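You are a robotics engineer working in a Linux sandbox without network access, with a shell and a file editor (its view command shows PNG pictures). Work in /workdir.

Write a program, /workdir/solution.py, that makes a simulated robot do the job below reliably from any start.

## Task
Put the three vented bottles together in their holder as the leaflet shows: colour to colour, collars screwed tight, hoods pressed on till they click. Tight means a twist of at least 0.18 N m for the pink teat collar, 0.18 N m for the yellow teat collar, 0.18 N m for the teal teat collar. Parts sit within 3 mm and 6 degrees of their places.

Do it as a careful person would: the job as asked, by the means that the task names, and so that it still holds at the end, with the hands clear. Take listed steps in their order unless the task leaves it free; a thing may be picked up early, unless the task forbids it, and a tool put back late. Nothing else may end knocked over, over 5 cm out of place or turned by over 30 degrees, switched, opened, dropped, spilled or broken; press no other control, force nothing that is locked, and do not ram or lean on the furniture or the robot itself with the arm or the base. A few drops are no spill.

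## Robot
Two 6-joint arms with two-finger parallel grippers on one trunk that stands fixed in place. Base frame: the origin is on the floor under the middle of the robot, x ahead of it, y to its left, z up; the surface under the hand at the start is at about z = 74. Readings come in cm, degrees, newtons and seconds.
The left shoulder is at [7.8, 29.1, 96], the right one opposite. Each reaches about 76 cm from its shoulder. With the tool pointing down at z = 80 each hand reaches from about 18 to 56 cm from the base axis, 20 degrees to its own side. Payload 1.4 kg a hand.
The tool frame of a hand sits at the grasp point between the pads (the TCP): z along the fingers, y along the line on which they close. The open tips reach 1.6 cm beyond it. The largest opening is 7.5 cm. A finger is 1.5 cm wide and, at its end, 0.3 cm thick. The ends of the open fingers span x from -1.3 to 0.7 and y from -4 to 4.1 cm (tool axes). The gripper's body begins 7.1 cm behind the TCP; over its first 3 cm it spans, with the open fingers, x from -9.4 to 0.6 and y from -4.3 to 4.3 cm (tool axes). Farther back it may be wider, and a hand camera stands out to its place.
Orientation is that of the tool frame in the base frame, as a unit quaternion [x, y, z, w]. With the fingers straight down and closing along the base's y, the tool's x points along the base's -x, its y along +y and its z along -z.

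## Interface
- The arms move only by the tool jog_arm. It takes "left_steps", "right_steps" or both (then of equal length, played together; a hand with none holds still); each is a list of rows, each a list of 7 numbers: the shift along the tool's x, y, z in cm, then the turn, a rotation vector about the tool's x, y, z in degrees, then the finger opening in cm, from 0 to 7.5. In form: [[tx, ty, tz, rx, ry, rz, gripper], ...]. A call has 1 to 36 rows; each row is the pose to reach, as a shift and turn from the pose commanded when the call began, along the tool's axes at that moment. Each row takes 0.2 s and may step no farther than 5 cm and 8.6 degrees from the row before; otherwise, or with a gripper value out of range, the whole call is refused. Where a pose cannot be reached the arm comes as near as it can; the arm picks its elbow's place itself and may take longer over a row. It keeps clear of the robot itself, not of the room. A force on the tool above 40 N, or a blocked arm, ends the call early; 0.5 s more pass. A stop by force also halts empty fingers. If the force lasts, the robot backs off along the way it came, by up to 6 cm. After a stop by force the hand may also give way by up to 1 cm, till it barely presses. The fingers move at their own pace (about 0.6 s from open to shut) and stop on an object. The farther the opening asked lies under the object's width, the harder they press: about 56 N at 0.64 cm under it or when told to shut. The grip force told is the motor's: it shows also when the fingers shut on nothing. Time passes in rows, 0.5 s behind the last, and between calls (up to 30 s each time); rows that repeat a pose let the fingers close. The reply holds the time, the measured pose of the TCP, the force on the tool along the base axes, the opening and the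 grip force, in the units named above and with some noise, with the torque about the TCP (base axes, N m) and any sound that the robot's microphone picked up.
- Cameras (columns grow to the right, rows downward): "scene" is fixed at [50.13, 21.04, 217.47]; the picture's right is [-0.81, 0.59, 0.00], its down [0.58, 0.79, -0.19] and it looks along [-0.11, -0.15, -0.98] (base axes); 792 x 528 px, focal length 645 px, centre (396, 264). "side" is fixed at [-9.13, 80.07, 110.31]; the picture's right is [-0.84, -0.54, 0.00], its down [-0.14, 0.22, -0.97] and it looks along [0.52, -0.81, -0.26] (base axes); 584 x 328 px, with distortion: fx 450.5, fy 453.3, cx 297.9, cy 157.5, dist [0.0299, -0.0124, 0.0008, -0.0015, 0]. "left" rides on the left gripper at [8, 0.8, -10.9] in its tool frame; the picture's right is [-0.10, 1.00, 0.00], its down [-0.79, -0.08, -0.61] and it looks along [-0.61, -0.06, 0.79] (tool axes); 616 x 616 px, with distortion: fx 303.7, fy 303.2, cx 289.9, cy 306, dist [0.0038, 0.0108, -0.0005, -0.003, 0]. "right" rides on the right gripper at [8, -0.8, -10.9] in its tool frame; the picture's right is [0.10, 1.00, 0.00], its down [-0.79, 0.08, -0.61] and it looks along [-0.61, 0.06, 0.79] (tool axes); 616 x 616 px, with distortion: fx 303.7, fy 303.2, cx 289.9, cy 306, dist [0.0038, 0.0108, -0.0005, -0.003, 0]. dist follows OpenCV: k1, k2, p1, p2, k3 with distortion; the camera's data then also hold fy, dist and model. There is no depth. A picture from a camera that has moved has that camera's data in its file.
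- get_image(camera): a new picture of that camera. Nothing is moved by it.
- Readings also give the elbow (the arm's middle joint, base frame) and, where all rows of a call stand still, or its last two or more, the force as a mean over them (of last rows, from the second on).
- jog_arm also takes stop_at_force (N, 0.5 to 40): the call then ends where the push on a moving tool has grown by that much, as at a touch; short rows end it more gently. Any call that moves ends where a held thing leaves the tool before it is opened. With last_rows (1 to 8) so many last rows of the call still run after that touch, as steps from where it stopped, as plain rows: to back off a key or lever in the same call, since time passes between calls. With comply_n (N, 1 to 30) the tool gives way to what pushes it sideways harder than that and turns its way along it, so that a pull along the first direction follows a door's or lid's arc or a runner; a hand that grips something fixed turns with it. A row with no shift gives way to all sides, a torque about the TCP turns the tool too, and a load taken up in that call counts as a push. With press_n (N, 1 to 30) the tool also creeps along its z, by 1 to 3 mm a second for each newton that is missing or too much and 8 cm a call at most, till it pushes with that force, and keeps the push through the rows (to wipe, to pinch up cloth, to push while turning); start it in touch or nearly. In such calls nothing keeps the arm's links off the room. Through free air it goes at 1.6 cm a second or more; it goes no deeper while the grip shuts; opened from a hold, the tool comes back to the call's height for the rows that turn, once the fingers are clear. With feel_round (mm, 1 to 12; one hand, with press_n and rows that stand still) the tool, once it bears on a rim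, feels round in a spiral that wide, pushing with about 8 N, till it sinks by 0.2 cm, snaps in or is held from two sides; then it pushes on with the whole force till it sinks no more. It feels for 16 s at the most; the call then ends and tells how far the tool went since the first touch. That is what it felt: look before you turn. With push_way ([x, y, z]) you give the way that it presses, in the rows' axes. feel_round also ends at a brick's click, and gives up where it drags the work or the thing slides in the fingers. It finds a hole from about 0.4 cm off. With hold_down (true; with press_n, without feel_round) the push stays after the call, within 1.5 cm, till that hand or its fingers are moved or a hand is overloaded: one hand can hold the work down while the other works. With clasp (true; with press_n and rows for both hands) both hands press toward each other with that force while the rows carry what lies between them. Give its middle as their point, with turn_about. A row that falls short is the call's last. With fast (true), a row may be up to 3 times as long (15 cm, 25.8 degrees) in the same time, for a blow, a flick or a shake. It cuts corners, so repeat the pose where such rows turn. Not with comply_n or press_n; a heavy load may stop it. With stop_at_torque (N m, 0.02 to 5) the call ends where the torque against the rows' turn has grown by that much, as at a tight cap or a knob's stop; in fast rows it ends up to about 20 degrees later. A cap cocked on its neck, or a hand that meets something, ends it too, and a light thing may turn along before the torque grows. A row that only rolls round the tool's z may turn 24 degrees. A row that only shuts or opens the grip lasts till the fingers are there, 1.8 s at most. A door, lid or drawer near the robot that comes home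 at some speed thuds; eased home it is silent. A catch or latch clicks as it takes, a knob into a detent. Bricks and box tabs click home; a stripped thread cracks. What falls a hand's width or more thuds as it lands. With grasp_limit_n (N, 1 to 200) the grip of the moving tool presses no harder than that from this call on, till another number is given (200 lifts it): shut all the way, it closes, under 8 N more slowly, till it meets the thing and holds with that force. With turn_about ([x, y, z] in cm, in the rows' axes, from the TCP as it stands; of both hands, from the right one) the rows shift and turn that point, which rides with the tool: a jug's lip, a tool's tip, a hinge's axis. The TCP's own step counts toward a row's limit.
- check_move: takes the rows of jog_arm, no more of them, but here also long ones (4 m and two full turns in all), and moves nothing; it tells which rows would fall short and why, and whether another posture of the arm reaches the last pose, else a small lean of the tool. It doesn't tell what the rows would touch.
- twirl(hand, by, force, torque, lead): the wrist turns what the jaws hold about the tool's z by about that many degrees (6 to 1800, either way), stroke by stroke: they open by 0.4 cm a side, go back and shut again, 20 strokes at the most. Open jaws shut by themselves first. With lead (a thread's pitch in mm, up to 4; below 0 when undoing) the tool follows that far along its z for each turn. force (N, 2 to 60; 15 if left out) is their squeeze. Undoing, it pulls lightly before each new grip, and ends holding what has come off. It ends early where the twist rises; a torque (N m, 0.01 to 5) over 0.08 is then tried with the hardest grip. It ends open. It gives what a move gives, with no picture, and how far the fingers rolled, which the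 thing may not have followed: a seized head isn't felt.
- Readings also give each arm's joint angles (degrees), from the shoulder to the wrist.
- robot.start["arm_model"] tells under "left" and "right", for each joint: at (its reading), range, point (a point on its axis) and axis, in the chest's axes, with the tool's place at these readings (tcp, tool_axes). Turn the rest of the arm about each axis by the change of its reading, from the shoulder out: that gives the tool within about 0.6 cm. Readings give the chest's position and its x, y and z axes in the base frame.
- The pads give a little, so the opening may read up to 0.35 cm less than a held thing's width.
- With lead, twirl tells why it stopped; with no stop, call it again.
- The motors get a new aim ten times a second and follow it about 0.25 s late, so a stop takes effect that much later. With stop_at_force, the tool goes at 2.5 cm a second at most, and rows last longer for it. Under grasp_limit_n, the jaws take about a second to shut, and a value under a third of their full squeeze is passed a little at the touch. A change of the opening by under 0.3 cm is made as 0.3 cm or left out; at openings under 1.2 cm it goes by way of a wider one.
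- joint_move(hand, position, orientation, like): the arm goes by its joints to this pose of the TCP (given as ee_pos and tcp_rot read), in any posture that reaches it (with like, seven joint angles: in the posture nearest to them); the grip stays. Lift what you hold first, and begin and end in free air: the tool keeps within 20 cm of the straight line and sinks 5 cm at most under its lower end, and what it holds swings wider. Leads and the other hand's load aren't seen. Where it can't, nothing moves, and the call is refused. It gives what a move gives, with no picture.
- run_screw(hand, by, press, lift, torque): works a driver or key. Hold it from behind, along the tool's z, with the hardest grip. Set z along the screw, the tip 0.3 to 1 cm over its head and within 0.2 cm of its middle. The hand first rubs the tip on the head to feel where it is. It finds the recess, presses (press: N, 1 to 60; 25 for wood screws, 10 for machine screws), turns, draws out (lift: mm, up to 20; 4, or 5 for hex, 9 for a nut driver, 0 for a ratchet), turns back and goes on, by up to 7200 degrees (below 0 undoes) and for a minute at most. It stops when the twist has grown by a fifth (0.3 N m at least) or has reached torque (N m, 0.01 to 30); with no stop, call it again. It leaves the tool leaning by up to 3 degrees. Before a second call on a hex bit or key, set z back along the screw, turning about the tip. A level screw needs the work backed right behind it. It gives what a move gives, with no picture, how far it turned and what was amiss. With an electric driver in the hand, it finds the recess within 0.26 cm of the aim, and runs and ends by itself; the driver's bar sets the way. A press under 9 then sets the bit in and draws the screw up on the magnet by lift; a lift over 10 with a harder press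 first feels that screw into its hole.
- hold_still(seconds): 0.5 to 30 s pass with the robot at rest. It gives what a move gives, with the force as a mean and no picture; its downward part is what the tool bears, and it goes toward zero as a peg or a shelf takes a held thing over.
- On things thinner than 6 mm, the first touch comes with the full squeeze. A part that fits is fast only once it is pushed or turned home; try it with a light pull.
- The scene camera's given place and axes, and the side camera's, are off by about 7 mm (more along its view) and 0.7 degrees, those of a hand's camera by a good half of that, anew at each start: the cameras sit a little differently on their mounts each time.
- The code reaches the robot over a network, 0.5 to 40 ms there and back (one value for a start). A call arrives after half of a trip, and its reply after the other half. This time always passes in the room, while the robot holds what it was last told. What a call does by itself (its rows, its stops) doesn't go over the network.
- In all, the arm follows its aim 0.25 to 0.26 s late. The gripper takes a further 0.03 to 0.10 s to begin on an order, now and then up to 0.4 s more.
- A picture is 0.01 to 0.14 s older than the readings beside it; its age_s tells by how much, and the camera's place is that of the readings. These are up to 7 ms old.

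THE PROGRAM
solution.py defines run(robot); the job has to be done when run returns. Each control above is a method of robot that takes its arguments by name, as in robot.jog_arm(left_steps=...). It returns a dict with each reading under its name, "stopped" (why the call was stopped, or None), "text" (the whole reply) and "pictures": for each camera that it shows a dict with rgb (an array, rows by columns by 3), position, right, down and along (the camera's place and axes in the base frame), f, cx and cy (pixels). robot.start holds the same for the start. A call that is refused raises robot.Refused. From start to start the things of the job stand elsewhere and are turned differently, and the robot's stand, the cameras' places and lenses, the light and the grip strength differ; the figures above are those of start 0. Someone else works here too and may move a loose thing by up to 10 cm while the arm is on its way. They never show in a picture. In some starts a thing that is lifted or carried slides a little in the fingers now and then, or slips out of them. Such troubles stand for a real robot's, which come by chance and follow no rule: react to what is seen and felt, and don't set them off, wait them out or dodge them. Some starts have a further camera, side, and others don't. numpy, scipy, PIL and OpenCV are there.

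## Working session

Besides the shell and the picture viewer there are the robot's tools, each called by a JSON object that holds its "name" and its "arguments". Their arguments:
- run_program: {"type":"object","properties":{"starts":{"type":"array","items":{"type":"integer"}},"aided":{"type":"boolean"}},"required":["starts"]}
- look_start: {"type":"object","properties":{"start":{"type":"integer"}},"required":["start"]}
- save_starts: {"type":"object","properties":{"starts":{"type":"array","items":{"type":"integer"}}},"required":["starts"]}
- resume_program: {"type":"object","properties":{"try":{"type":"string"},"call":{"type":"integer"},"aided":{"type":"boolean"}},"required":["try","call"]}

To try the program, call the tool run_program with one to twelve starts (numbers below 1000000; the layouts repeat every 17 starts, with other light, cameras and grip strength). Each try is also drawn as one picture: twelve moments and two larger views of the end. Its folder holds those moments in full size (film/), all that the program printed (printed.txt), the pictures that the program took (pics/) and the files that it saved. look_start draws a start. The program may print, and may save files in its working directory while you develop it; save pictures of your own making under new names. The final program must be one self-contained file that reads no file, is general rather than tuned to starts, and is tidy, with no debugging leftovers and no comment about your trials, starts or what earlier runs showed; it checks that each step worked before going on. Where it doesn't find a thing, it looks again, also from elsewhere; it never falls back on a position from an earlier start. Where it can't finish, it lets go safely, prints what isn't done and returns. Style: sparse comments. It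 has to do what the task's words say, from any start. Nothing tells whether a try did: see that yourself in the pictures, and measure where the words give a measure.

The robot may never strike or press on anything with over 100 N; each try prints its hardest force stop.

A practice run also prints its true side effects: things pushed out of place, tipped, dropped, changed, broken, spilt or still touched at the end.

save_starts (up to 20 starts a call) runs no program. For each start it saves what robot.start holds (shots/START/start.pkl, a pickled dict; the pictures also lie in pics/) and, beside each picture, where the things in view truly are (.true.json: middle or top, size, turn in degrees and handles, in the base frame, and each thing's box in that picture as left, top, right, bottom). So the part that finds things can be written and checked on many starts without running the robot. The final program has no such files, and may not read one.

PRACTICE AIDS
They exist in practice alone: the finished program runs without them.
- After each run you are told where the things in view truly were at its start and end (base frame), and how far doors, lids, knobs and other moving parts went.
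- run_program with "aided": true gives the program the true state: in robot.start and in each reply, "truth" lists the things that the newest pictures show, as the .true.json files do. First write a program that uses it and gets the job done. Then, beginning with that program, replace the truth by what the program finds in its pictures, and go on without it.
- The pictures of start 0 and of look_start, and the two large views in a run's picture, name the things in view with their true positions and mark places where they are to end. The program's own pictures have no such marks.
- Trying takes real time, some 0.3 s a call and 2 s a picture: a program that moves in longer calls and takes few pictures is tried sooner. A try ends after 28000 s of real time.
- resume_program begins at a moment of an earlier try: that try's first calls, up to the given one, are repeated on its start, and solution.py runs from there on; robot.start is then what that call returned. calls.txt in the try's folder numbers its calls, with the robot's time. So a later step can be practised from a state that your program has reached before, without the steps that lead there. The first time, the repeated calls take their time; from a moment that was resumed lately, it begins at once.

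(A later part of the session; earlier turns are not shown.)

```bash
cd /workdir; cat runs/006_start0/printed.txt | head -120; ls dev runs
```

```text
[3] [  43.18    3.24 -118.88]
[21] left calibration 9 [1.2  0.85 0.93 2.4  1.53 1.08 1.24 1.14 1.1 ] [ 0.38 -0.39  1.73  1.22  2.55 -0.95  0.86 -0.57  0.35  0.18 -0.45 -0.72  0.22 -0.25  0.2   0.08  0.04 -0.   -0.1   0.04 -0.04] [-0.43 -0.13  0.85]
[36] right calibration 7 [1.43 1.46 0.78 1.75 1.06 1.86 1.73] [ 0.26  0.64 -0.43 -6.84 -0.61  1.48 -2.99 -1.09  0.19 -0.67 -0.1  -0.5  -0.01 -0.18  0.19  0.02  0.   -0.01  0.01  0.   -0.  ] [-0.1  -0.01  0.51]
[54] jog_arm right hand out of reach, approached as far as the arm can: row 1 (row 1: the arm would meet the robot's body; short by 0.3 cm and 4.0 degrees)
[79] 0 [-0.15 -0.91  0.7   0.77 -0.52 -0.02] [-0.15 -0.91  0.7   0.77 -0.52 -0.02] [-3.5  2.8 -0.9]
[80] 0.2 [-0.13 -0.82  0.66  0.73 -0.53 -0.02] [-0.23 -1.02  0.86  0.59 -0.67 -0.16] [-3.1  2.9  0. ]
[81] 0.4 [-0.13 -0.79  0.7   0.65 -0.49 -0.03] [-0.33 -1.19  1.1   0.37 -0.77 -0.31] [-3.7  2.4 -0.3]
[82] 0.6 [ 0.05 -0.25  0.1   0.68 -0.22  0.28] [-0.25 -0.85  0.7   0.26 -0.64 -0.14] [-3.3  3.1 -0.8]
[83] 0.8 [ 0.13 -0.18  0.11  0.66 -0.11  0.38] [-0.27 -0.98  0.91  0.1  -0.67 -0.18] [-3.   1.4  0.6]
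[84] 1 [ 0.25  0.13 -0.1   0.65  0.18  0.48] [-0.25 -0.87  0.9  -0.05 -0.52 -0.22] [-5.8  4.6 -1.5]
[85] 1.2 [ 0.28  0.2  -0.11  0.65  0.2   0.57] [-0.32 -1.    1.09 -0.19 -0.64 -0.27] [-2.2  3.3 -0.2]
[86] 1.4 [ 0.3   0.27 -0.14  0.64  0.2   0.58] [-0.4  -1.13  1.26 -0.34 -0.78 -0.4 ] [-1.9  3.4 -0.4]
[87] 1.6 [ 0.49  0.97 -1.18  1.08  0.6   0.77] [-0.31 -0.63  0.42 -0.04 -0.52 -0.35] [-3.7  3.1 -0.7]
[88] 2 [ 0.65  0.99 -1.18  1.07  0.68  0.88] [-0.35 -1.01  0.82 -0.33 -0.72 -0.52] [-1.7  1.7 -0.6]
[89] 1.8 [ 0.62  0.99 -1.19  1.07  0.69  0.88] [-0.28 -0.81  0.61 -0.19 -0.57 -0.38] [-2.3  2.4  0.7]
[90] 1.6 [ 0.63  0.99 -1.2   1.07  0.68  0.88] [-0.17 -0.61  0.4  -0.05 -0.44 -0.24] [-2.9  1.5 -0.5]
[91] 1.4 [ 0.63  0.99 -1.2   1.07  0.68  0.88] [-0.07 -0.41  0.2   0.09 -0.3  -0.1 ] [-3.6  3.5 -0.2]
[92] 1.2 [ 0.49  0.99 -1.21  0.95  0.6   0.88] [-0.11 -0.21 -0.01  0.11 -0.24  0.04] [ 1.  -0.5  0.9]
[93] 1 [ 0.49  0.98 -1.21  0.95  0.6   0.88] [-0.01 -0.02 -0.21  0.25 -0.1   0.18] [ 1.3 -0.9  0.6]
[94] 0.8 [ 0.43  0.98 -1.21  0.96  0.59  0.78] [ 0.03  0.18 -0.41  0.4   0.03  0.22] [ 0.6 -0.3  0.5]
[95] 0.6 [ 0.4   0.97 -0.53  0.34  0.6   0.58] [ 0.1   0.37  0.07 -0.08  0.18  0.16] [ 2.5 -2.4  0.9]
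[96] 0.4 [ 0.33  0.96 -0.53  0.35  0.59  0.58] [ 0.13  0.56 -0.13  0.07  0.31  0.3 ] [ 2.4 -1.7 -0.2]
[97] 0.2 [ 0.32  0.92 -0.49  0.35  0.59  0.58] [ 0.22  0.72 -0.29  0.21  0.45  0.44] [ 2.  -2.5 -0.2]
[98] 0 [ 0.28  0.9  -0.49  0.36  0.5   0.47] [ 0.28  0.9  -0.49  0.36  0.5   0.47] [ 1.7 -1.5 -0.5]
[99] -0.4 [-0.01  0.56  0.09 -0.04  0.1   0.18] [ 0.19  0.96 -0.31  0.24  0.38  0.46] [ 2.8 -2.9  0.1]
[100] -0.8 [-0.06  0.2   0.41 -0.04  0.08 -0.02] [ 0.34  1.   -0.39  0.52  0.64  0.54] [ 1.9 -2.6 -0.7]
[101] -0.6 [-0.07  0.2   0.4  -0.04  0.08 -0.02] [ 0.23  0.8  -0.2   0.38  0.5   0.4 ] [ 2.3 -2.2  0.4]
[102] -0.4 [-0.03  0.19  0.41 -0.03  0.11 -0.03] [0.17 0.59 0.01 0.25 0.39 0.25] [ 2.9 -2.2  0.7]
[103] 0 [ 0.    0.22  0.44 -0.11  0.1  -0.02] [ 0.    0.22  0.44 -0.11  0.1  -0.02] [ 0.7 -0.7 -0.8]
[104] 0.4 [ 0.13  0.21  0.45 -0.1   0.09 -0.02] [-0.07 -0.19  0.85 -0.38 -0.19 -0.3 ] [0. 0. 0.]
[105] 0.8 [0.22 0.21 0.3  0.15 0.19 0.38] [-0.18 -0.59  1.1  -0.41 -0.37 -0.18] [-2.6  2.5  0.5]
[106] 0.8 [0.22 0.22 0.29 0.14 0.19 0.38] [-0.18 -0.58  1.09 -0.42 -0.37 -0.18] [-2.2  1.4 -0.6]
[107] 0.8 [0.22 0.21 0.29 0.14 0.19 0.38] [-0.18 -0.59  1.09 -0.42 -0.37 -0.18] [-2.1  1.9 -0.7]
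[108] dither [ 0.03  0.35  0.28 -0.04 -0.22  0.08]
[109] dither [-0.04  0.17 -0.07  0.3  -0.23 -0.02]
[110] dither [ 0.04  0.27 -0.1   0.07  0.18  0.08]
dev:
_t.py
base.py
col.py
dbg.py
e1.py
e2.py
e3.py
efit.py
fing.py
fing2.py
fr.py
hfit.py
kin0.py
mk.sh
mont.py
mount.pkl
p1_geom.py
p2_view.py
p3_holder.py
p4_arm.py
p5_rig.py
summ.py
t1.py
vis0.py

runs:
002_start3
003_start0
004_start0
006_start0
```

```bash
cd /workdir/dev; cat p1_geom.py p2_view.py p3_holder.py
```

```text
"""Assembles three vented baby bottles in their holder: bottles, vent tubes, collars, hoods."""
import cv2
import numpy as np
from scipy.ndimage import gaussian_filter1d, maximum_filter
from scipy.optimize import least_squares
from scipy.spatial.transform import Rotation

TABLE = 74.0
COLOURS = ("pink", "yellow", "teal")
UP = np.array([0.0, 0.0, 1.0])
OPEN = 7.5


class Trouble(Exception):
    """A step did not work out."""


def rot(vector):
    return cv2.Rodrigues(np.radians(np.asarray(vector, float)))[0]


def rotvec(matrix):
    return Rotation.from_matrix(matrix).as_rotvec(degrees=True)


def unit(vector):
    return vector / np.linalg.norm(vector, axis=-1, keepdims=True)


def wrap(angle):
    return (angle + 180.0) % 360.0 - 180.0


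def bearing(vector):
    return float(np.degrees(np.arctan2(vector[1], vector[0])))


def attitude(heading, lean):
    """Tool pointing down with level jaws, its tip leaning towards the heading."""
    return rot([0, 0, heading]) @ rot([0, -lean, 0]) @ np.diag([-1.0, 1.0, -1.0])


def heading_of(axes):
    return bearing(axes[:, 1]) - 90.0


def upright(axis):
    """The smallest turn that takes the vertical to this axis."""
    normal = np.cross(UP, axis)
    size = np.linalg.norm(normal)
    return rot(normal / max(size, 1e-9) * np.degrees(np.arctan2(size, axis[2])))


def tilt_of(axis):
    return float(np.degrees(np.arccos(np.clip(axis[2], -1, 1))))


# ---------------------------------------------------------------- pictures

def ramp(value, low, high):
    return np.clip((value - low) / (high - low), 0, 1)


class View:
    """One picture, with its colour maps and the pose of its camera."""

    def __init__(self, picture):
        self.rgb = cv2.GaussianBlur(picture["rgb"].astype(np.float32), (0, 0), 0.6)
        self.size = np.array(self.rgb.shape[1::-1])
        self.position = np.array(picture["position"], float)
        axes = np.array([picture["right"], picture["down"], picture["along"]], float).T
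        self.axes = Rotation.from_matrix(axes).as_matrix()
        self.focal = np.array([picture["f"], picture.get("fy", picture["f"])], float)
        self.centre = np.array([picture["cx"], picture["cy"]], float)
        self.dist = np.array(picture.get("dist", [0] * 5), float)
        self.hidden = np.zeros(self.rgb.shape[:2], np.float32)
        hsv = cv2.cvtColor(cv2.GaussianBlur(self.rgb, (0, 0), 0.7) / 255, cv2.COLOR_RGB2HSV)
        hue, sat, val = hsv[..., 0], hsv[..., 1], hsv[..., 2]
        red = wrap(hue)
        lit = ramp(val, 0.06, 0.12)
        yellowness = (np.minimum(red, 50) - 30) / 10 + (sat - 0.6) / 0.2
        self.maps = {
            "pink": ramp(red, -50, -40) * ramp(red, 14, 6) * ramp(sat, 0.16, 0.28) * lit,
            "yellow": ramp(yellowness, 1.0, 1.6) * ramp(red, 30, 34) * ramp(red, 70, 60) * lit,
            "teal": ramp(hue, 110, 140) * ramp(hue, 192, 186) * ramp(sat, 0.2, 0.35) * lit,
            "blue": ramp(hue, 184, 192) * ramp(hue, 235, 225) * ramp(sat, 0.2, 0.35) * lit,
            "pale": ramp(sat, 0.45, 0.33) * ramp(val, 0.2, 0.3),
            "wood": ramp(red, 12, 18) * ramp(red, 46, 42) * ramp(sat, 0.25, 0.35),
        }

    def project(self, points, position=None, axes=None):
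        local = (points - (self.position if position is None else position)) @ (self.axes if axes is None else axes)
        depth = np.maximum(local[..., 2], 0.5)
        x, y = np.clip(local[..., 0] / depth, -3, 3), np.clip(local[..., 1] / depth, -3, 3)
        r, (k1, k2, p1, p2, k3) = x * x + y * y, self.dist
        gain = 1 + r * (k1 + r * (k2 + r * k3))
        bent = np.stack([x * gain + 2 * p1 * x * y + p2 * (r + 2 * x * x),
                         y * gain + p1 * (r + 2 * y * y) + 2 * p2 * x * y], -1)
        return bent * self.focal + self.centre

    def sample(self, image, pixels):
        grid = pixels.reshape(-1, pixels.shape[-2], 2).astype(np.float32)
        values = cv2.remap(image, grid, None, cv2.INTER_LINEAR, borderMode=cv2.BORDER_REPLICATE)
        return values.reshape(pixels.shape[:-1] + image.shape[2:])

    def visible(self, pixels):
        inside = ((pixels > 3) & (pixels < self.size - 4)).all(-1)
        return inside & (self.sample(self.hidden, pixels) < 0.01)

    def edges(self, pixels, normals, colour, reach):
        """Offset along each outward normal to where the colour ends, and the strength of that edge."""
        steps = np.arange(-reach - 2.5, reach + 2.51, 0.25)
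        line = pixels[:, None] + steps[None, :, None] * normals[:, None]
        slope = np.linalg.norm(gaussian_filter1d(self.sample(self.rgb, line), 2.5, axis=1, order=1), axis=2) * 4
        score = slope[:, 10:-10]
        if colour:
            share = self.sample(self.maps[colour], line)
            score = score * np.clip(share[:, :-20] - share[:, 20:], 0, 1) ** 0.5
        steps = steps[10:-10]
        best = (score * np.exp(-0.5 * (steps / reach) ** 2)).argmax(1)
        rows = np.arange(len(best))
        for _ in range(4):
            near = np.clip(best[:, None] + [0, -1, 1], 0, len(steps) - 1)
            best = near[rows, slope[rows[:, None], near + 10].argmax(1)]
        before, peak, after = (slope[rows, best + 10 + k] for k in (-1, 0, 1))
        fine = np.clip(0.5 * (before - after) / np.minimum(before - 2 * peak + after, -1e-6), -0.5, 0.5)
        strength = np.where((best > 0) & (best < len(steps) - 1), score[rows, best], 0)
        return steps[best] + 0.25 * fine, strength


def circle(radius, height, angles):
    return np.stack([radius * np.cos(angles), radius * np.sin(angles), np.full(len(angles), height)], -1)


def fit_outline(view, outline, place, start, spread, reaches):
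    """Fits the pose parameters of a model to the edges in a picture.

    outline(x) lists (points, tangents, outward directions, colour) in the model's frame, and
    place(x, points) gives their pixels. Returns the parameters, their covariance, the share of
    the visible outline that lies on edges, and the share that is visible.
    """
    x, spread = np.array(start, float), np.array(spread, float)
    information, matched, shown = np.diag(spread ** -2), 0.0, 0.0
    for reach in reaches:
        points, targets, normals, found, seen = [], [], [], [], []
        for where, tangent, outward, colour in outline(x):
            pixels = place(x, where)
            along = place(x, where + 0.01 * tangent) - pixels
            normal = unit(along[:, ::-1] * [1, -1] + 1e-12)
            normal *= np.where(((place(x, where + 0.01 * outward) - pixels) * normal).sum(1) < 0, -1, 1)[:, None]
            offset, strength = view.edges(pixels, normal, colour, reach)
            target = pixels + offset[:, None] * normal
            clear = view.visible(pixels) & view.visible(target)
            points.append(where)
            targets.append(target)
            normals.append(normal)
            seen.append(clear)
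            found.append(clear & (strength > 3) & (colour is not None or reach < 5))
        points, targets, normals, found, seen = map(np.concatenate, (points, targets, normals, found, seen))
        if found.sum() < 10:
            return x, np.diag(spread ** 2), 0.0, seen.mean()
        points, targets, normals = points[found], targets[found], normals[found]

        def misfit(trial):
            return ((place(trial, points) - targets) * normals).sum(1)

        slopes = np.stack([(misfit(x + 1e-3 * step) - misfit(x)) / 1e-3 for step in np.eye(len(x))], 1)
        for _ in range(6):
            miss = misfit(x)
            weight = 1 / (1 + (miss / max(0.5, reach / 4)) ** 2) / max(1.0, reach / 3) ** 2
            information = slopes.T @ (slopes * weight[:, None]) + np.diag(spread ** -2)
            x = x - np.linalg.solve(information, slopes.T @ (weight * miss) + (x - start) / spread ** 2)
        matched, shown = (np.abs(misfit(x)) < 1.2).sum() / seen.sum(), seen.mean()
    return x, np.linalg.inv(information), matched, shown


# ---------------------------------------------------------------- the holder

HOLDER_TOP = TABLE + 3.7
HOLE_AT = dict(zip(COLOURS, (-8.0, 0.0, 8.0)))
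RING = (2.82, 3.43)


def holder_outline():
    angles = np.radians(np.arange(0, 360, 6))
    radial, tangent = circle(1, 0, angles), circle(1, 0, angles + np.pi / 2)
    outline = [(circle(radius, 0, angles) + [at, 0, 0], tangent, side * radial, colour)
               for colour, at in HOLE_AT.items() for radius, side in zip(RING, (-1, 1))]
    for half, along, across, count in ((11.5, [1, 0, 0], [0, 4.0, 0], 30), (3.5, [0, 1, 0], [12.0, 0, 0], 12)):
        run = np.linspace(-half, half, count)[:, None] * along
        for side in (-1, 1):
            out = np.tile(side * np.array(across), (count, 1))
            outline.append((run + out, np.tile(along, (count, 1)), out, None))
    return outline


HOLDER_OUTLINE = holder_outline()


def on_holder(holder, points):
    """Base coordinates of points given from the middle of the holder's top; holder is (x, y, yaw)."""
    return np.asarray(points, float) @ rot([0, 0, holder[2]]).T + [holder[0], holder[1], HOLDER_TOP]


def fit_holder(view, guess, reaches=(10, 6, 3, 2)):
    holder, _, matched, shown = fit_outline(view, lambda x: HOLDER_OUTLINE, lambda x, p: view.project(on_holder(x, p)),
                                            guess, [3, 3, 15], reaches)
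    return holder, matched * min(1, shown / 0.5)


def find_holder(view):
    """Looks for the three coloured rings in a row, anywhere on the table."""
    cell = 0.25
    xs, ys = np.arange(15, 75, cell), np.arange(-40, 40, cell)
    grid = np.stack([*np.meshgrid(xs, ys, indexing="ij"), np.full((len(xs), len(ys)), HOLDER_TOP)], -1)
    pixels = view.project(grid)
    radius = np.hypot(*np.mgrid[-18:19, -18:19]) * cell
    ring, beside = np.abs(radius - 3.1) < 0.35, (np.abs(radius - 4.1) < 0.3) | (np.abs(radius - 2.0) < 0.3)
    kernel = (ring / ring.sum() - beside / beside.sum()).astype(np.float32)
    rings = {c: cv2.dilate(cv2.filter2D(view.sample(view.maps[c], pixels), -1, kernel), np.ones((3, 3)))
             for c in COLOURS}
    trials = []
    for yaw in range(-180, 180, 2):
        total = 0
        for colour, at in HOLE_AT.items():
            shift = np.round(-at / cell * rot([0, 0, yaw])[:2, 0]).astype(int)
            total = total + np.sqrt(np.maximum(np.roll(rings[colour], shift, (0, 1)), 0))
        i, j = np.unravel_index(total.argmax(), total.shape)
        trials.append((total[i, j], xs[i], ys[j], yaw))
    holder, quality = fit_holder(view, max(trials)[1:], (4, 3, 2))
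    return holder if quality > 0.45 else None


def camera_from_holder(view, holder, slack):
    """The camera's true pose from the holder's outline; slack is how far off its aim may be, in degrees."""
    angles = np.radians(np.arange(0, 360, 12))
    rings = {c: on_holder(holder, circle(3.12, 0, angles) + [at, 0, 0]) for c, at in HOLE_AT.items()}
    soft = {c: cv2.GaussianBlur(view.maps[c], (0, 0), 1.5) - cv2.GaussianBlur(view.maps[c], (0, 0), 8) for c in COLOURS}
    aims = [[a, b, 0] for a in np.arange(-slack, slack + 0.1, 0.6) for b in np.arange(-slack, slack + 0.1, 0.6)]
    scores = [sum(view.sample(soft[c], view.project(rings[c], axes=view.axes @ rot(aim))).sum() for c in COLOURS)
              for aim in aims]
    aimed = view.axes @ rot(aims[int(np.argmax(scores))])
    middle = on_holder(holder, [0, 0, 0])

    def pose(x):
        return middle + rot(x[3:]) @ (view.position - middle) + x[:3], rot(x[3:]) @ aimed

    x, cover, matched, shown = fit_outline(view, lambda x: HOLDER_OUTLINE,
                                           lambda x, p: view.project(on_holder(holder, p), *pose(x)),
                                           np.zeros(6), [3, 3, 3, 8, 8, 8], (14, 10, 7, 4, 3, 2, 2))
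    return (*pose(x), cover) if matched > 0.6 and shown > 0.55 else None
```

```bash
cd /workdir/dev; cat p4_arm.py p5_rig.py dbg.py mk.sh e3.py
```

```text
# ---------------------------------------------------------------- the arms

JOINTS = [0, 1, 3, 4, 5, 6]
PIVOT = np.array([40.0, 0.0, 80.0])
# Joint zeros, shift and turn of the arm's foot, sag of the three lifting joints, camera mount.
ERROR_SPREAD = np.array([2, 2.5, 2.5, 5, 3, 3] + [2.5, 2.5, 1.5, 1.5, 1.5, 2.5] + [0.6] * 3 + [0.06] * 3 + [0.15] * 3)
JOINT_FRICTION = np.array([0.15, 0.8, 0.55, 0.4, 0.35, 0.35])
FINGER_BACK = np.array([[0.6, 0.32], [0, 0.42], [-0.6, 0.52], [-1.2, 0.61], [-2, 0.9], [-5, 2.11]])


def finger_outline(width):
    """Outer front edge and inner rear edge of each finger, in the tool frame."""
    outline = []
    for side in (-1, 1):
        def outer(z):
            return np.stack([0.62 - 0.016 * z, side * (width / 2 + np.interp(-z, -FINGER_BACK[:, 0], FINGER_BACK[:, 1])), z], 1)

        def inner(z):
            return np.stack([np.interp(-z, [-0.3, 0.5, 3.5], [-1.41, -2.18, -4.71]), side * (width / 2 - 0.056 - 0.05 * z), z], 1)

        for edge, z, out in ((outer, np.linspace(0.5, -4.9, 28), side), (inner, np.linspace(0.2, -3.4, 20), -side)):
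            outline.append((edge(z), edge(z - 0.05) - edge(z + 0.05), np.tile([0, out, 0], (len(z), 1)), "finger"))
    return outline


class Arm:
    """Kinematics of one arm, as its motors tell them and as they truly are."""

    def __init__(self, name, start):
        model, chest = start["arm_model"][name], np.array(start["chest position"])
        self.name = name
        self.side = 1 if name == "left" else -1
        self.zero = np.array(model["at"], float)[JOINTS]
        self.limits = np.array(model["range"], float)[JOINTS]
        self.points = np.array(model["point"], float)[JOINTS] + chest
        self.directions = unit(np.array(model["axis"], float)[JOINTS])
        self.tip = np.array(model["tcp"]) + chest
        self.tip_axes = Rotation.from_matrix(np.array(model["tool_axes"]).T).as_matrix()
        self.error = np.zeros(len(ERROR_SPREAD))
        self.width = OPEN
        self.update(start)
        self.aim = self.joints.copy()
        view = View(start["pictures"][name])
        position, axes = self.chain(self.joints)[:2]
        self.mount = axes.T @ (view.position - position), axes.T @ view.axes
        self.given_mount = self.mount

    def update(self, reply):
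        self.read = (np.array(reply[self.name + "_ee_pos"], float),
                     Rotation.from_quat(reply[self.name + "_tcp_rot"]).as_matrix())
        angles = np.array(reply[self.name + "_joint angles"], float)[JOINTS]
        position, _, points, directions = self.chain(angles)
        slopes = np.radians(np.cross(directions, position - points).T)
        self.joints = angles + slopes.T @ np.linalg.solve(slopes @ slopes.T + 0.04 * np.eye(3), self.read[0] - position)
        self.opening = float(reply[self.name + "_width"])
        self.squeeze = float(reply[self.name + "_grasp_force"])
        self.force = np.array(reply[self.name + "_ft_force"], float)
        self.torque = np.array(reply[self.name + "_wrist_torque"], float)

    def chain(self, joints):
        axes, shift, points, directions = np.eye(3), np.zeros(3), [], []
        for point, direction, angle in zip(self.points, self.directions, joints - self.zero):
            points.append(axes @ point + shift)
            directions.append(axes @ direction)
            axes = axes @ rot(direction * angle)
            shift = points[-1] - axes @ point
        return axes @ self.tip + shift, axes @ self.tip_axes, np.array(points), np.array(directions)

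    def true_chain(self, joints, error=None):
        error = self.error if error is None else error
        upper, fore, hand = np.radians(np.cumsum(joints[1:4]))
        loads = np.array([np.sin(upper) + np.sin(fore), np.sin(fore), np.sin(hand)])
        position, axes, points, directions = self.chain(joints + error[:6] + np.r_[0, error[12:15] * loads, 0, 0])
        turn = rot(error[9:12])
        shift = PIVOT - turn @ PIVOT + error[6:9]
        return turn @ position + shift, turn @ axes, points @ turn.T + shift, directions @ turn.T

    def tool(self, joints=None, error=None):
        return self.true_chain(self.joints if joints is None else joints, error)[:2]

    def camera(self, joints=None, error=None):
        error = self.error if error is None else error
        position, axes = self.tool(joints, error)
        return position + axes @ (self.mount[0] + error[15:18]), axes @ rot(error[18:21]) @ self.mount[1]

    def azimuth(self, position):
        return bearing(position - self.points[0])

    def solve(self, position, axes, guess=None, margin=3.0):
        """Joint readings at which the tool truly has this pose, or None."""
        if guess is None:
            azimuth = self.azimuth(position)
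            guess = [-self.side * azimuth, 25, 90, 45, 90, self.side * wrap(heading_of(axes) - azimuth)]
        joints = np.array(guess, float)
        for _ in range(30):
            at, facing, points, directions = self.true_chain(joints)
            miss = np.r_[position - at, 20 * cv2.Rodrigues(axes @ facing.T)[0].ravel()]
            if np.abs(miss).max() < 0.003:
                free = min((joints - self.limits[:, 0]).min(), (self.limits[:, 1] - joints).min())
                return joints if free > margin and joints[2] > 25 else None
            slopes = np.vstack([np.cross(directions, at - points).T, 20 * directions.T])
            step = np.degrees(np.linalg.solve(slopes.T @ slopes + 0.3 * np.eye(6), slopes.T @ miss))
            joints += step * min(1, 25 / np.abs(step).max())
            joints[2] = max(joints[2], 15)
        return None

    def fit_mount(self, views):
        """Finds how the camera sits on the hand from the open fingers in its pictures."""
        blend = View({"rgb": np.mean([view.rgb for view in views], 0), "position": self.given_mount[0],
                      **dict(zip(("right", "down", "along"), self.given_mount[1].T)),
                      "f": views[0].focal[0], "fy": views[0].focal[1], "dist": views[0].dist,
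                      "cx": views[0].centre[0], "cy": views[0].centre[1]})
        level = np.log(cv2.GaussianBlur(2.5 * blend.rgb.max(2) - 1.5 * blend.rgb.min(2), (0, 0), 0.7) + 20)
        blend.maps["finger"] = -level
        outline = finger_outline(OPEN)
        points, outward = (np.concatenate([part[k] for part in outline]) for k in (0, 2))
        rise = cv2.Sobel(cv2.GaussianBlur(level, (0, 0), 2), -1, 1, 0)
        shifts = np.stack(np.meshgrid(*[np.arange(-1.3, 1.31, 0.13)] * 3), -1).reshape(-1, 3)
        scores = (blend.sample(rise, blend.project(points[None] - shifts[:, None])) * outward[:, 1]).sum(1)

        def pose(x):
            return blend.position + x[:3], rot(x[3:]) @ blend.axes

        x, _, matched, _ = fit_outline(blend, lambda x: outline, lambda x, p: blend.project(p, *pose(x)),
                                       np.r_[shifts[scores.argmax()], 0, 0, 0], [0.5] * 3 + [0.25] * 3, (5, 3, 2, 2))
        if matched < 0.5:
            raise Trouble(f"the {self.name} camera does not show its fingers clearly")
        self.mount = pose(x)

    def fit_error(self, sights, middle):
        """Fits the arm's errors to camera poses measured on the holder; returns each sight's misfit."""
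        play = np.diag([0.06] * 3 + [0.12] * 3) ** 2
        scales = [np.linalg.inv(np.linalg.cholesky(4 * cover + play)) for *_, cover in sights]

        def misfit(scaled):
            rows = []
            for (joints, position, axes, _), scale in zip(sights, scales):
                at, facing = self.camera(joints, scaled * ERROR_SPREAD)
                turn = axes @ facing.T
                rows.append(scale @ np.r_[position - middle - turn @ (at - middle), rotvec(turn)])
            return np.r_[np.ravel(rows), scaled]

        result = least_squares(misfit, self.error / ERROR_SPREAD, max_nfev=8)
        self.error = result.x * ERROR_SPREAD
        return np.linalg.norm(result.fun[:-len(ERROR_SPREAD)].reshape(-1, 6), axis=1)


# ---------------------------------------------------------------- moving and looking

class Rig:
    def __init__(self, robot):
        self.robot = robot
        self.left, self.right = Arm("left", robot.start), Arm("right", robot.start)
        self.arms = (self.left, self.right)
        self.holder = None
        self.heard = ""

    def call(self, tool, **arguments):
        reply = getattr(self.robot, tool)(**arguments)
        for arm in self.arms:
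            arm.update(reply)
        self.heard += reply["text"]
        return reply

    def rows(self, arm, aims):
        origin, facing = arm.chain(arm.aim)[:2]
        poses = [arm.chain(aim)[:2] for aim in aims]
        return [[*map(float, facing.T @ (at - origin)), *map(float, rotvec(facing.T @ axes)), float(arm.width)]
                for at, axes in poses]

    def play(self, arm, aims, **options):
        """Sends joint aims as rows; returns why the arm stopped short, or None."""
        dense, last = [], arm.aim
        for aim in aims:
            (p0, r0), (p1, r1) = arm.chain(last)[:2], arm.chain(aim)[:2]
            count = int(max(np.linalg.norm(p1 - p0) / 4.5, np.linalg.norm(rotvec(r0.T @ r1)) / 8)) + 1
            dense += [last + (aim - last) * k / count for k in range(1, count + 1)]
            last = aim
        for first in range(0, len(dense), 36):
            chunk = dense[first:first + 36]
            reply = self.call("jog_arm", **{arm.name + "_steps": self.rows(arm, chunk)}, **options)
            short = "out of reach" in reply["text"]
            arm.aim = arm.joints.copy() if reply["stopped"] or short else chunk[-1]
            if reply["stopped"] or short:
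                return reply["stopped"] or "out of reach"
        return None

    def route(self, arm, start, position, axes, step=3.5, turn=6.5):
        """Joint angles along a way that swings round the shoulder from these joint angles to a pose."""
        goal = arm.solve(position, axes, margin=0.5)
        if goal is None:
            raise Trouble(f"the {arm.name} hand cannot reach {np.round(position)}")
        ends, tilts = [], []
        for at, facing in (arm.tool(start), (position, axes)):
            azimuth = arm.azimuth(at)
            heading = azimuth + wrap(heading_of(facing) - azimuth)
            ends.append(np.array([azimuth, np.linalg.norm((at - arm.points[0])[:2]), at[2], heading]))
            tilts.append(rot([0, 0, -heading]) @ facing)
        change, tilt = ends[1] - ends[0], rotvec(tilts[1] @ tilts[0].T)
        length = np.linalg.norm([np.radians(change[0]) * max(ends[0][1], ends[1][1]), *change[1:3]])
        count = int(1.25 * max(length / step, np.hypot(change[3], np.linalg.norm(tilt)) / turn)) + 1
        path, joints = [], start
        for k in range(1, count):
            share = k / count - 0.25 * np.sin(2 * np.pi * k / count) / (2 * np.pi)
            azimuth, radius, height, heading = ends[0] + share * change
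            at = np.r_[arm.points[0][:2] + radius * rot([0, 0, azimuth])[:2, 0], height]
            found = arm.solve(at, rot([0, 0, heading]) @ rot(share * tilt) @ tilts[0], joints, margin=0.5)
            joints = joints + (goal - joints) / (count - k + 1) if found is None else found
            path.append(joints)
        return path + [goal]

    def move(self, arm, position, axes, step=3.5, turn=6.5, **options):
        path = self.route(arm, arm.aim, np.asarray(position, float), axes, step, turn)
        return self.play(arm, path + path[-1:], **options)

    def grip(self, arm, width, force=None):
        arm.width = width
        self.play(arm, [arm.aim] * 2, **({} if force is None else {"grasp_limit_n": force}))

    def look(self, arm):
        view = View(self.robot.get_image(camera=arm.name)["pictures"][arm.name])
        view.position, view.axes = arm.camera()
        own = View.__new__(View)
        own.__dict__.update(view.__dict__)
        own.position, own.axes = arm.mount
        for side in (-1, 1):
            inner, half = side * (arm.opening / 2 - 0.1), arm.opening / 2
            corners = [[0.65, inner, 1.7], [-0.7, inner, 1.7], [0.65, side * (half + 0.35), 1.7], [-1.5, inner, 0.3],
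                       [-7, inner, -6.3], [0.75, inner, -7], [0.75, side * (half + 2.45), -7]]
            pixels = own.project(np.array(corners))
            cv2.fillConvexPoly(view.hidden, cv2.convexHull(np.round(pixels).astype(np.int32)), 1)
            for z0, z1, y0, y1 in ((-5.6, -1.2, 2.45, 0.65), (-7, -5.6, 2.45, 2.45)):
                patch = [[0.7, inner, z0], [0.7, inner, z1], [0.7, side * (half + y1), z1], [0.7, side * (half + y0), z0]]
                cv2.fillConvexPoly(view.hidden, np.round(own.project(np.array(patch))).astype(np.int32), 1)
        body = own.project(np.array([[0.8, -6.5, -6.6], [0.8, 6.5, -6.6], [0.8, 6.5, -11], [0.8, -6.5, -11]]))
        cv2.fillConvexPoly(view.hidden, np.round(body).astype(np.int32), 1)
        view.hidden = cv2.dilate(view.hidden, np.ones((5, 5)))
        return view

    def overview(self):
        return View(self.robot.get_image(camera="scene")["pictures"]["scene"])

    def viewpoint(self, arm, target, height, offset, lean, angle):
        """A tool pose at this height from which the camera sees the target at this angle beyond the tool's z."""
        heading = arm.azimuth(target) + offset
        axes = attitude(heading, lean)
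        lens = axes @ arm.mount[0]
        back = (height + lens[2] - target[2]) * np.tan(np.radians(lean + angle))
        position = np.r_[target[:2] - back * rot([0, 0, heading])[:2, 0] - lens[:2], height]
        return position, axes

    def park(self, arm):
        self.move(arm, [28, arm.side * 40, 100], attitude(arm.side * 20, 5))

    def calibrate(self, arm):
        """Learns the arm's errors from views of the holder in varied postures."""
        middle = on_holder(self.holder, [0, 0, 0])
        shots = []
        for height, offset, lean, angle in ((97, 0, 12, 22), (93, 0, 30, 10), (92, 45, 22, 15), (92, 75, 8, 18),
                                            (90, 0, 12, 20), (92, -75, 8, 18), (92, -45, 22, 15), (90, 0, 42, 12),
                                            (96, 0, 22, 22)):
            for extra in (0, 6, 12):
                position, axes = self.viewpoint(arm, middle, height, offset, lean + extra, angle)
                if arm.solve(position, axes, margin=7) is not None:
                    self.move(arm, position, axes)
                    shots.append((self.look(arm), arm.joints))
                    break
        arm.fit_mount([view for view, _ in shots])
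        sights = []
        for view, joints in shots + shots:
            view.position, view.axes = arm.camera(joints)
            seen = camera_from_holder(view, self.holder, 3 if sights else 11)
            if seen:
                sights = [sight for sight in sights if sight[0] is not joints] + [(joints, *seen)]
                misfits = arm.fit_error(sights, middle)
        arm.sights = sights
        note(arm.name, 'calibration', len(shots), misfits, arm.error, arm.mount[0] - arm.given_mount[0])


import pickle, time, traceback
np.set_printoptions(precision=2, suppress=True, linewidth=220)
LOG = []
def note(*a):
    print(f'[{len(LOG)}]', *[round(float(v),2) if isinstance(v,(float,np.floating)) else v for v in a])
class Spy:
    def __init__(s, robot):
        s.robot = robot; s.start = robot.start; s.Refused = robot.Refused; s.last = robot.start; s.rig=None
    def __getattr__(s, name):
        def f(**kw):
            r = getattr(s.robot, name)(**kw)
            if 'truth' in r: s.last = r
            lite = {k: v for k, v in r.items() if k != 'pictures'}
            lite['pictures'] = {c: {k: v for k, v in p.items() if k != 'rgb'} for c, p in r['pictures'].items()}
            st = None if s.rig is None else {a.name: dict(aim=a.aim.copy(), joints=a.joints.copy(), error=a.error.copy(), mount=a.mount, opening=a.opening) for a in s.rig.arms}
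            LOG.append((name, kw, lite, st))
            ex = [l for l in r['text'].split('\n') if not l.startswith(('left_','right_','chest','time','left joints','right joints','taken','every row'))]
            if ex and name != 'check_move': note(name, *ex)
            return r
        return f
    def true(s, name):
        return [t for t in s.last.get('truth', []) if name in t['name']]
def dump(spy):
    pickle.dump(dict(start={k: v for k, v in spy.start.items()}, log=LOG, holder=spy.rig.holder), open('log.pkl', 'wb'))
def show(arm, tag=''):
    p, R = arm.tool()
    note(tag, arm.name, 'p', p, 'qerr', arm.joints - arm.aim, 'F', arm.force, 'T', arm.torque, 'w', arm.opening, arm.squeeze)
def run(robot):
    spy = Spy(robot); rig = Rig(spy); spy.rig = rig
    try: experiment(rig, spy)
    except Exception: print(traceback.format_exc())
    finally: dump(spy)
#!/bin/sh
cd /workdir/dev; cat p[0-9]_*.py dbg.py $1 > ../solution.py; python3 -m py_compile ../solution.py; date
def experiment(g, spy):
    T={t['name']:np.array(t['centre']) for t in spy.start['truth']}
    t=spy.true('holder')[0]; g.holder=np.array([*t['centre'][:2],t['yaw']])
    for a in g.arms: g.park(a)
    v=g.overview(); note(find_holder(v))
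    for a in g.arms:
        g.calibrate(a); g.park(a)
    L,R=g.left,g.right
    def shots(a,c,specs):
        for h,off,lean,ang in specs:
            p,ax=g.viewpoint(a,c,h,off,lean,ang)
            if a.solve(p,ax) is None: note('no',c,h,off,lean); continue
            g.move(a,p,ax); g.look(a)
    g.move(R,[35,-25,92],attitude(0,10))
    shots(R,T['pink bottle hood'],[(84,0,10,25),(82,0,30,25),(81,0,50,20),(82,-40,45,20)])
    g.move(R,[35,-25,90],attitude(0,10))
    shots(R,T['yellow teat collar'],[(84,0,0,15),(82,0,25,25),(82,-20,35,25),(82,-70,45,25)])
    g.move(R,[35,-25,95],attitude(0,10)); g.park(R)
    shots(L,T['pink vented bottle'],[(92,0,0,15),(89,0,10,25),(88,0,25,25),(88,-60,30,20),(88,-60,50,10)])
    g.move(L,[40,30,95],attitude(0,10))
    shots(L,np.array([47.6,35,83]),[(90,0,10,20),(88,0,30,20),(88,0,45,20),(88,-30,55,15)])
    g.move(L,[40,30,95],attitude(0,10))
    g.move(L,[44,3,88],attitude(-35,25)); base=L.aim.copy()
    for d in [0,.2,.4,.6,.8,1,1.2,1.4,1.6,2,1.8,1.6,1.4,1.2,1,.8,.6,.4,.2,0,-.4,-.8,-.6,-.4,0,.4,.8,.8,.8]:
        g.play(L,[base+d*np.array([.5,1,-1,.7,.7,.7])]*2); note(d,L.joints-base,L.joints-L.aim,L.force)
    for amp in (1,-1,1):
        A=np.array([.3,1.6,-1.2,.9,.8,.8])*amp
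        g.play(L,[base+A*s for s in (1,1,-.8,-.8,.6,.6,-.4,-.4,.2,.2,-.1,0,0)]); note('dither',L.joints-base)
```

```bash
cd /workdir; ls runs/006_start0/pics | wc -l; ls runs/006_start0/pics; cat dev/mont.py; ls runs/006_start0
```

```text
76
000_left.json
000_left.png
000_right.json
000_right.png
000_scene.json
000_scene.png
000_side.json
000_side.png
003_scene.json
003_scene.png
005_left.json
005_left.png
008_left.json
008_left.png
010_left.json
010_left.png
012_left.json
012_left.png
015_left.json
015_left.png
017_left.json
017_left.png
020_left.json
020_left.png
022_left.json
022_left.png
024_left.json
024_left.png
028_right.json
028_right.png
031_right.json
031_right.png
033_right.json
033_right.png
036_right.json
036_right.png
038_right.json
038_right.png
041_right.json
041_right.png
043_right.json
043_right.png
048_right.json
048_right.png
051_right.json
051_right.png
053_right.json
053_right.png
055_right.json
055_right.png
059_right.json
059_right.png
061_right.json
061_right.png
064_right.json
064_right.png
066_right.json
066_right.png
071_left.json
071_left.png
073_left.json
073_left.png
076_left.json
076_left.png
078_left.json
078_left.png
080_left.json
080_left.png
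084_left.json
084_left.png
086_left.json
086_left.png
088_left.json
088_left.png
091_left.json
091_left.png
import sys,cv2,numpy as np,glob,os
# mont.py out cols scale files...
out,cols,sc=sys.argv[1],int(sys.argv[2]),float(sys.argv[3])
crop=None
fs=sys.argv[4:]
if fs[0].startswith('crop='): crop=list(map(int,fs[0][5:].split(','))); fs=fs[1:]
ims=[]
for f in fs:
    im=cv2.imread(f)
    if crop: im=im[crop[1]:crop[3],crop[0]:crop[2]]
    im=cv2.resize(im,None,fx=sc,fy=sc,interpolation=cv2.INTER_CUBIC if sc>1 else cv2.INTER_AREA)
    cv2.putText(im,os.path.basename(f)[:-4],(4,16),0,0.55,(0,255,255),1); ims.append(im)
H=max(i.shape[0] for i in ims);W=max(i.shape[1] for i in ims)
ims=[np.pad(i,((0,H-i.shape[0]),(0,W-i.shape[1]),(0,0))) for i in ims]
while len(ims)%cols: ims.append(ims[0]*0)
cv2.imwrite(out,np.vstack([np.hstack(ims[i:i+cols]) for i in range(0,len(ims),cols)]))
calls.txt
film
film.png
log.pkl
pics
printed.txt
solution.py
```

```bash
cd /workdir; P=runs/006_start0/pics; python3 dev/mont.py view/a.png 4 0.75 $P/048_right.png $P/051_right.png $P/053_right.png $P/055_right.png $P/059_right.png $P/061_right.png $P/064_right.png $P/066_right.png; python3 dev/mont.py view/b.png 4 0.75 $P/071_left.png $P/073_left.png $P/076_left.png $P/078_left.png $P/080_left.png $P/084_left.png $P/086_left.png $P/088_left.png $P/091_left.png $P/003_scene.png
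```

```text
(no output)
```

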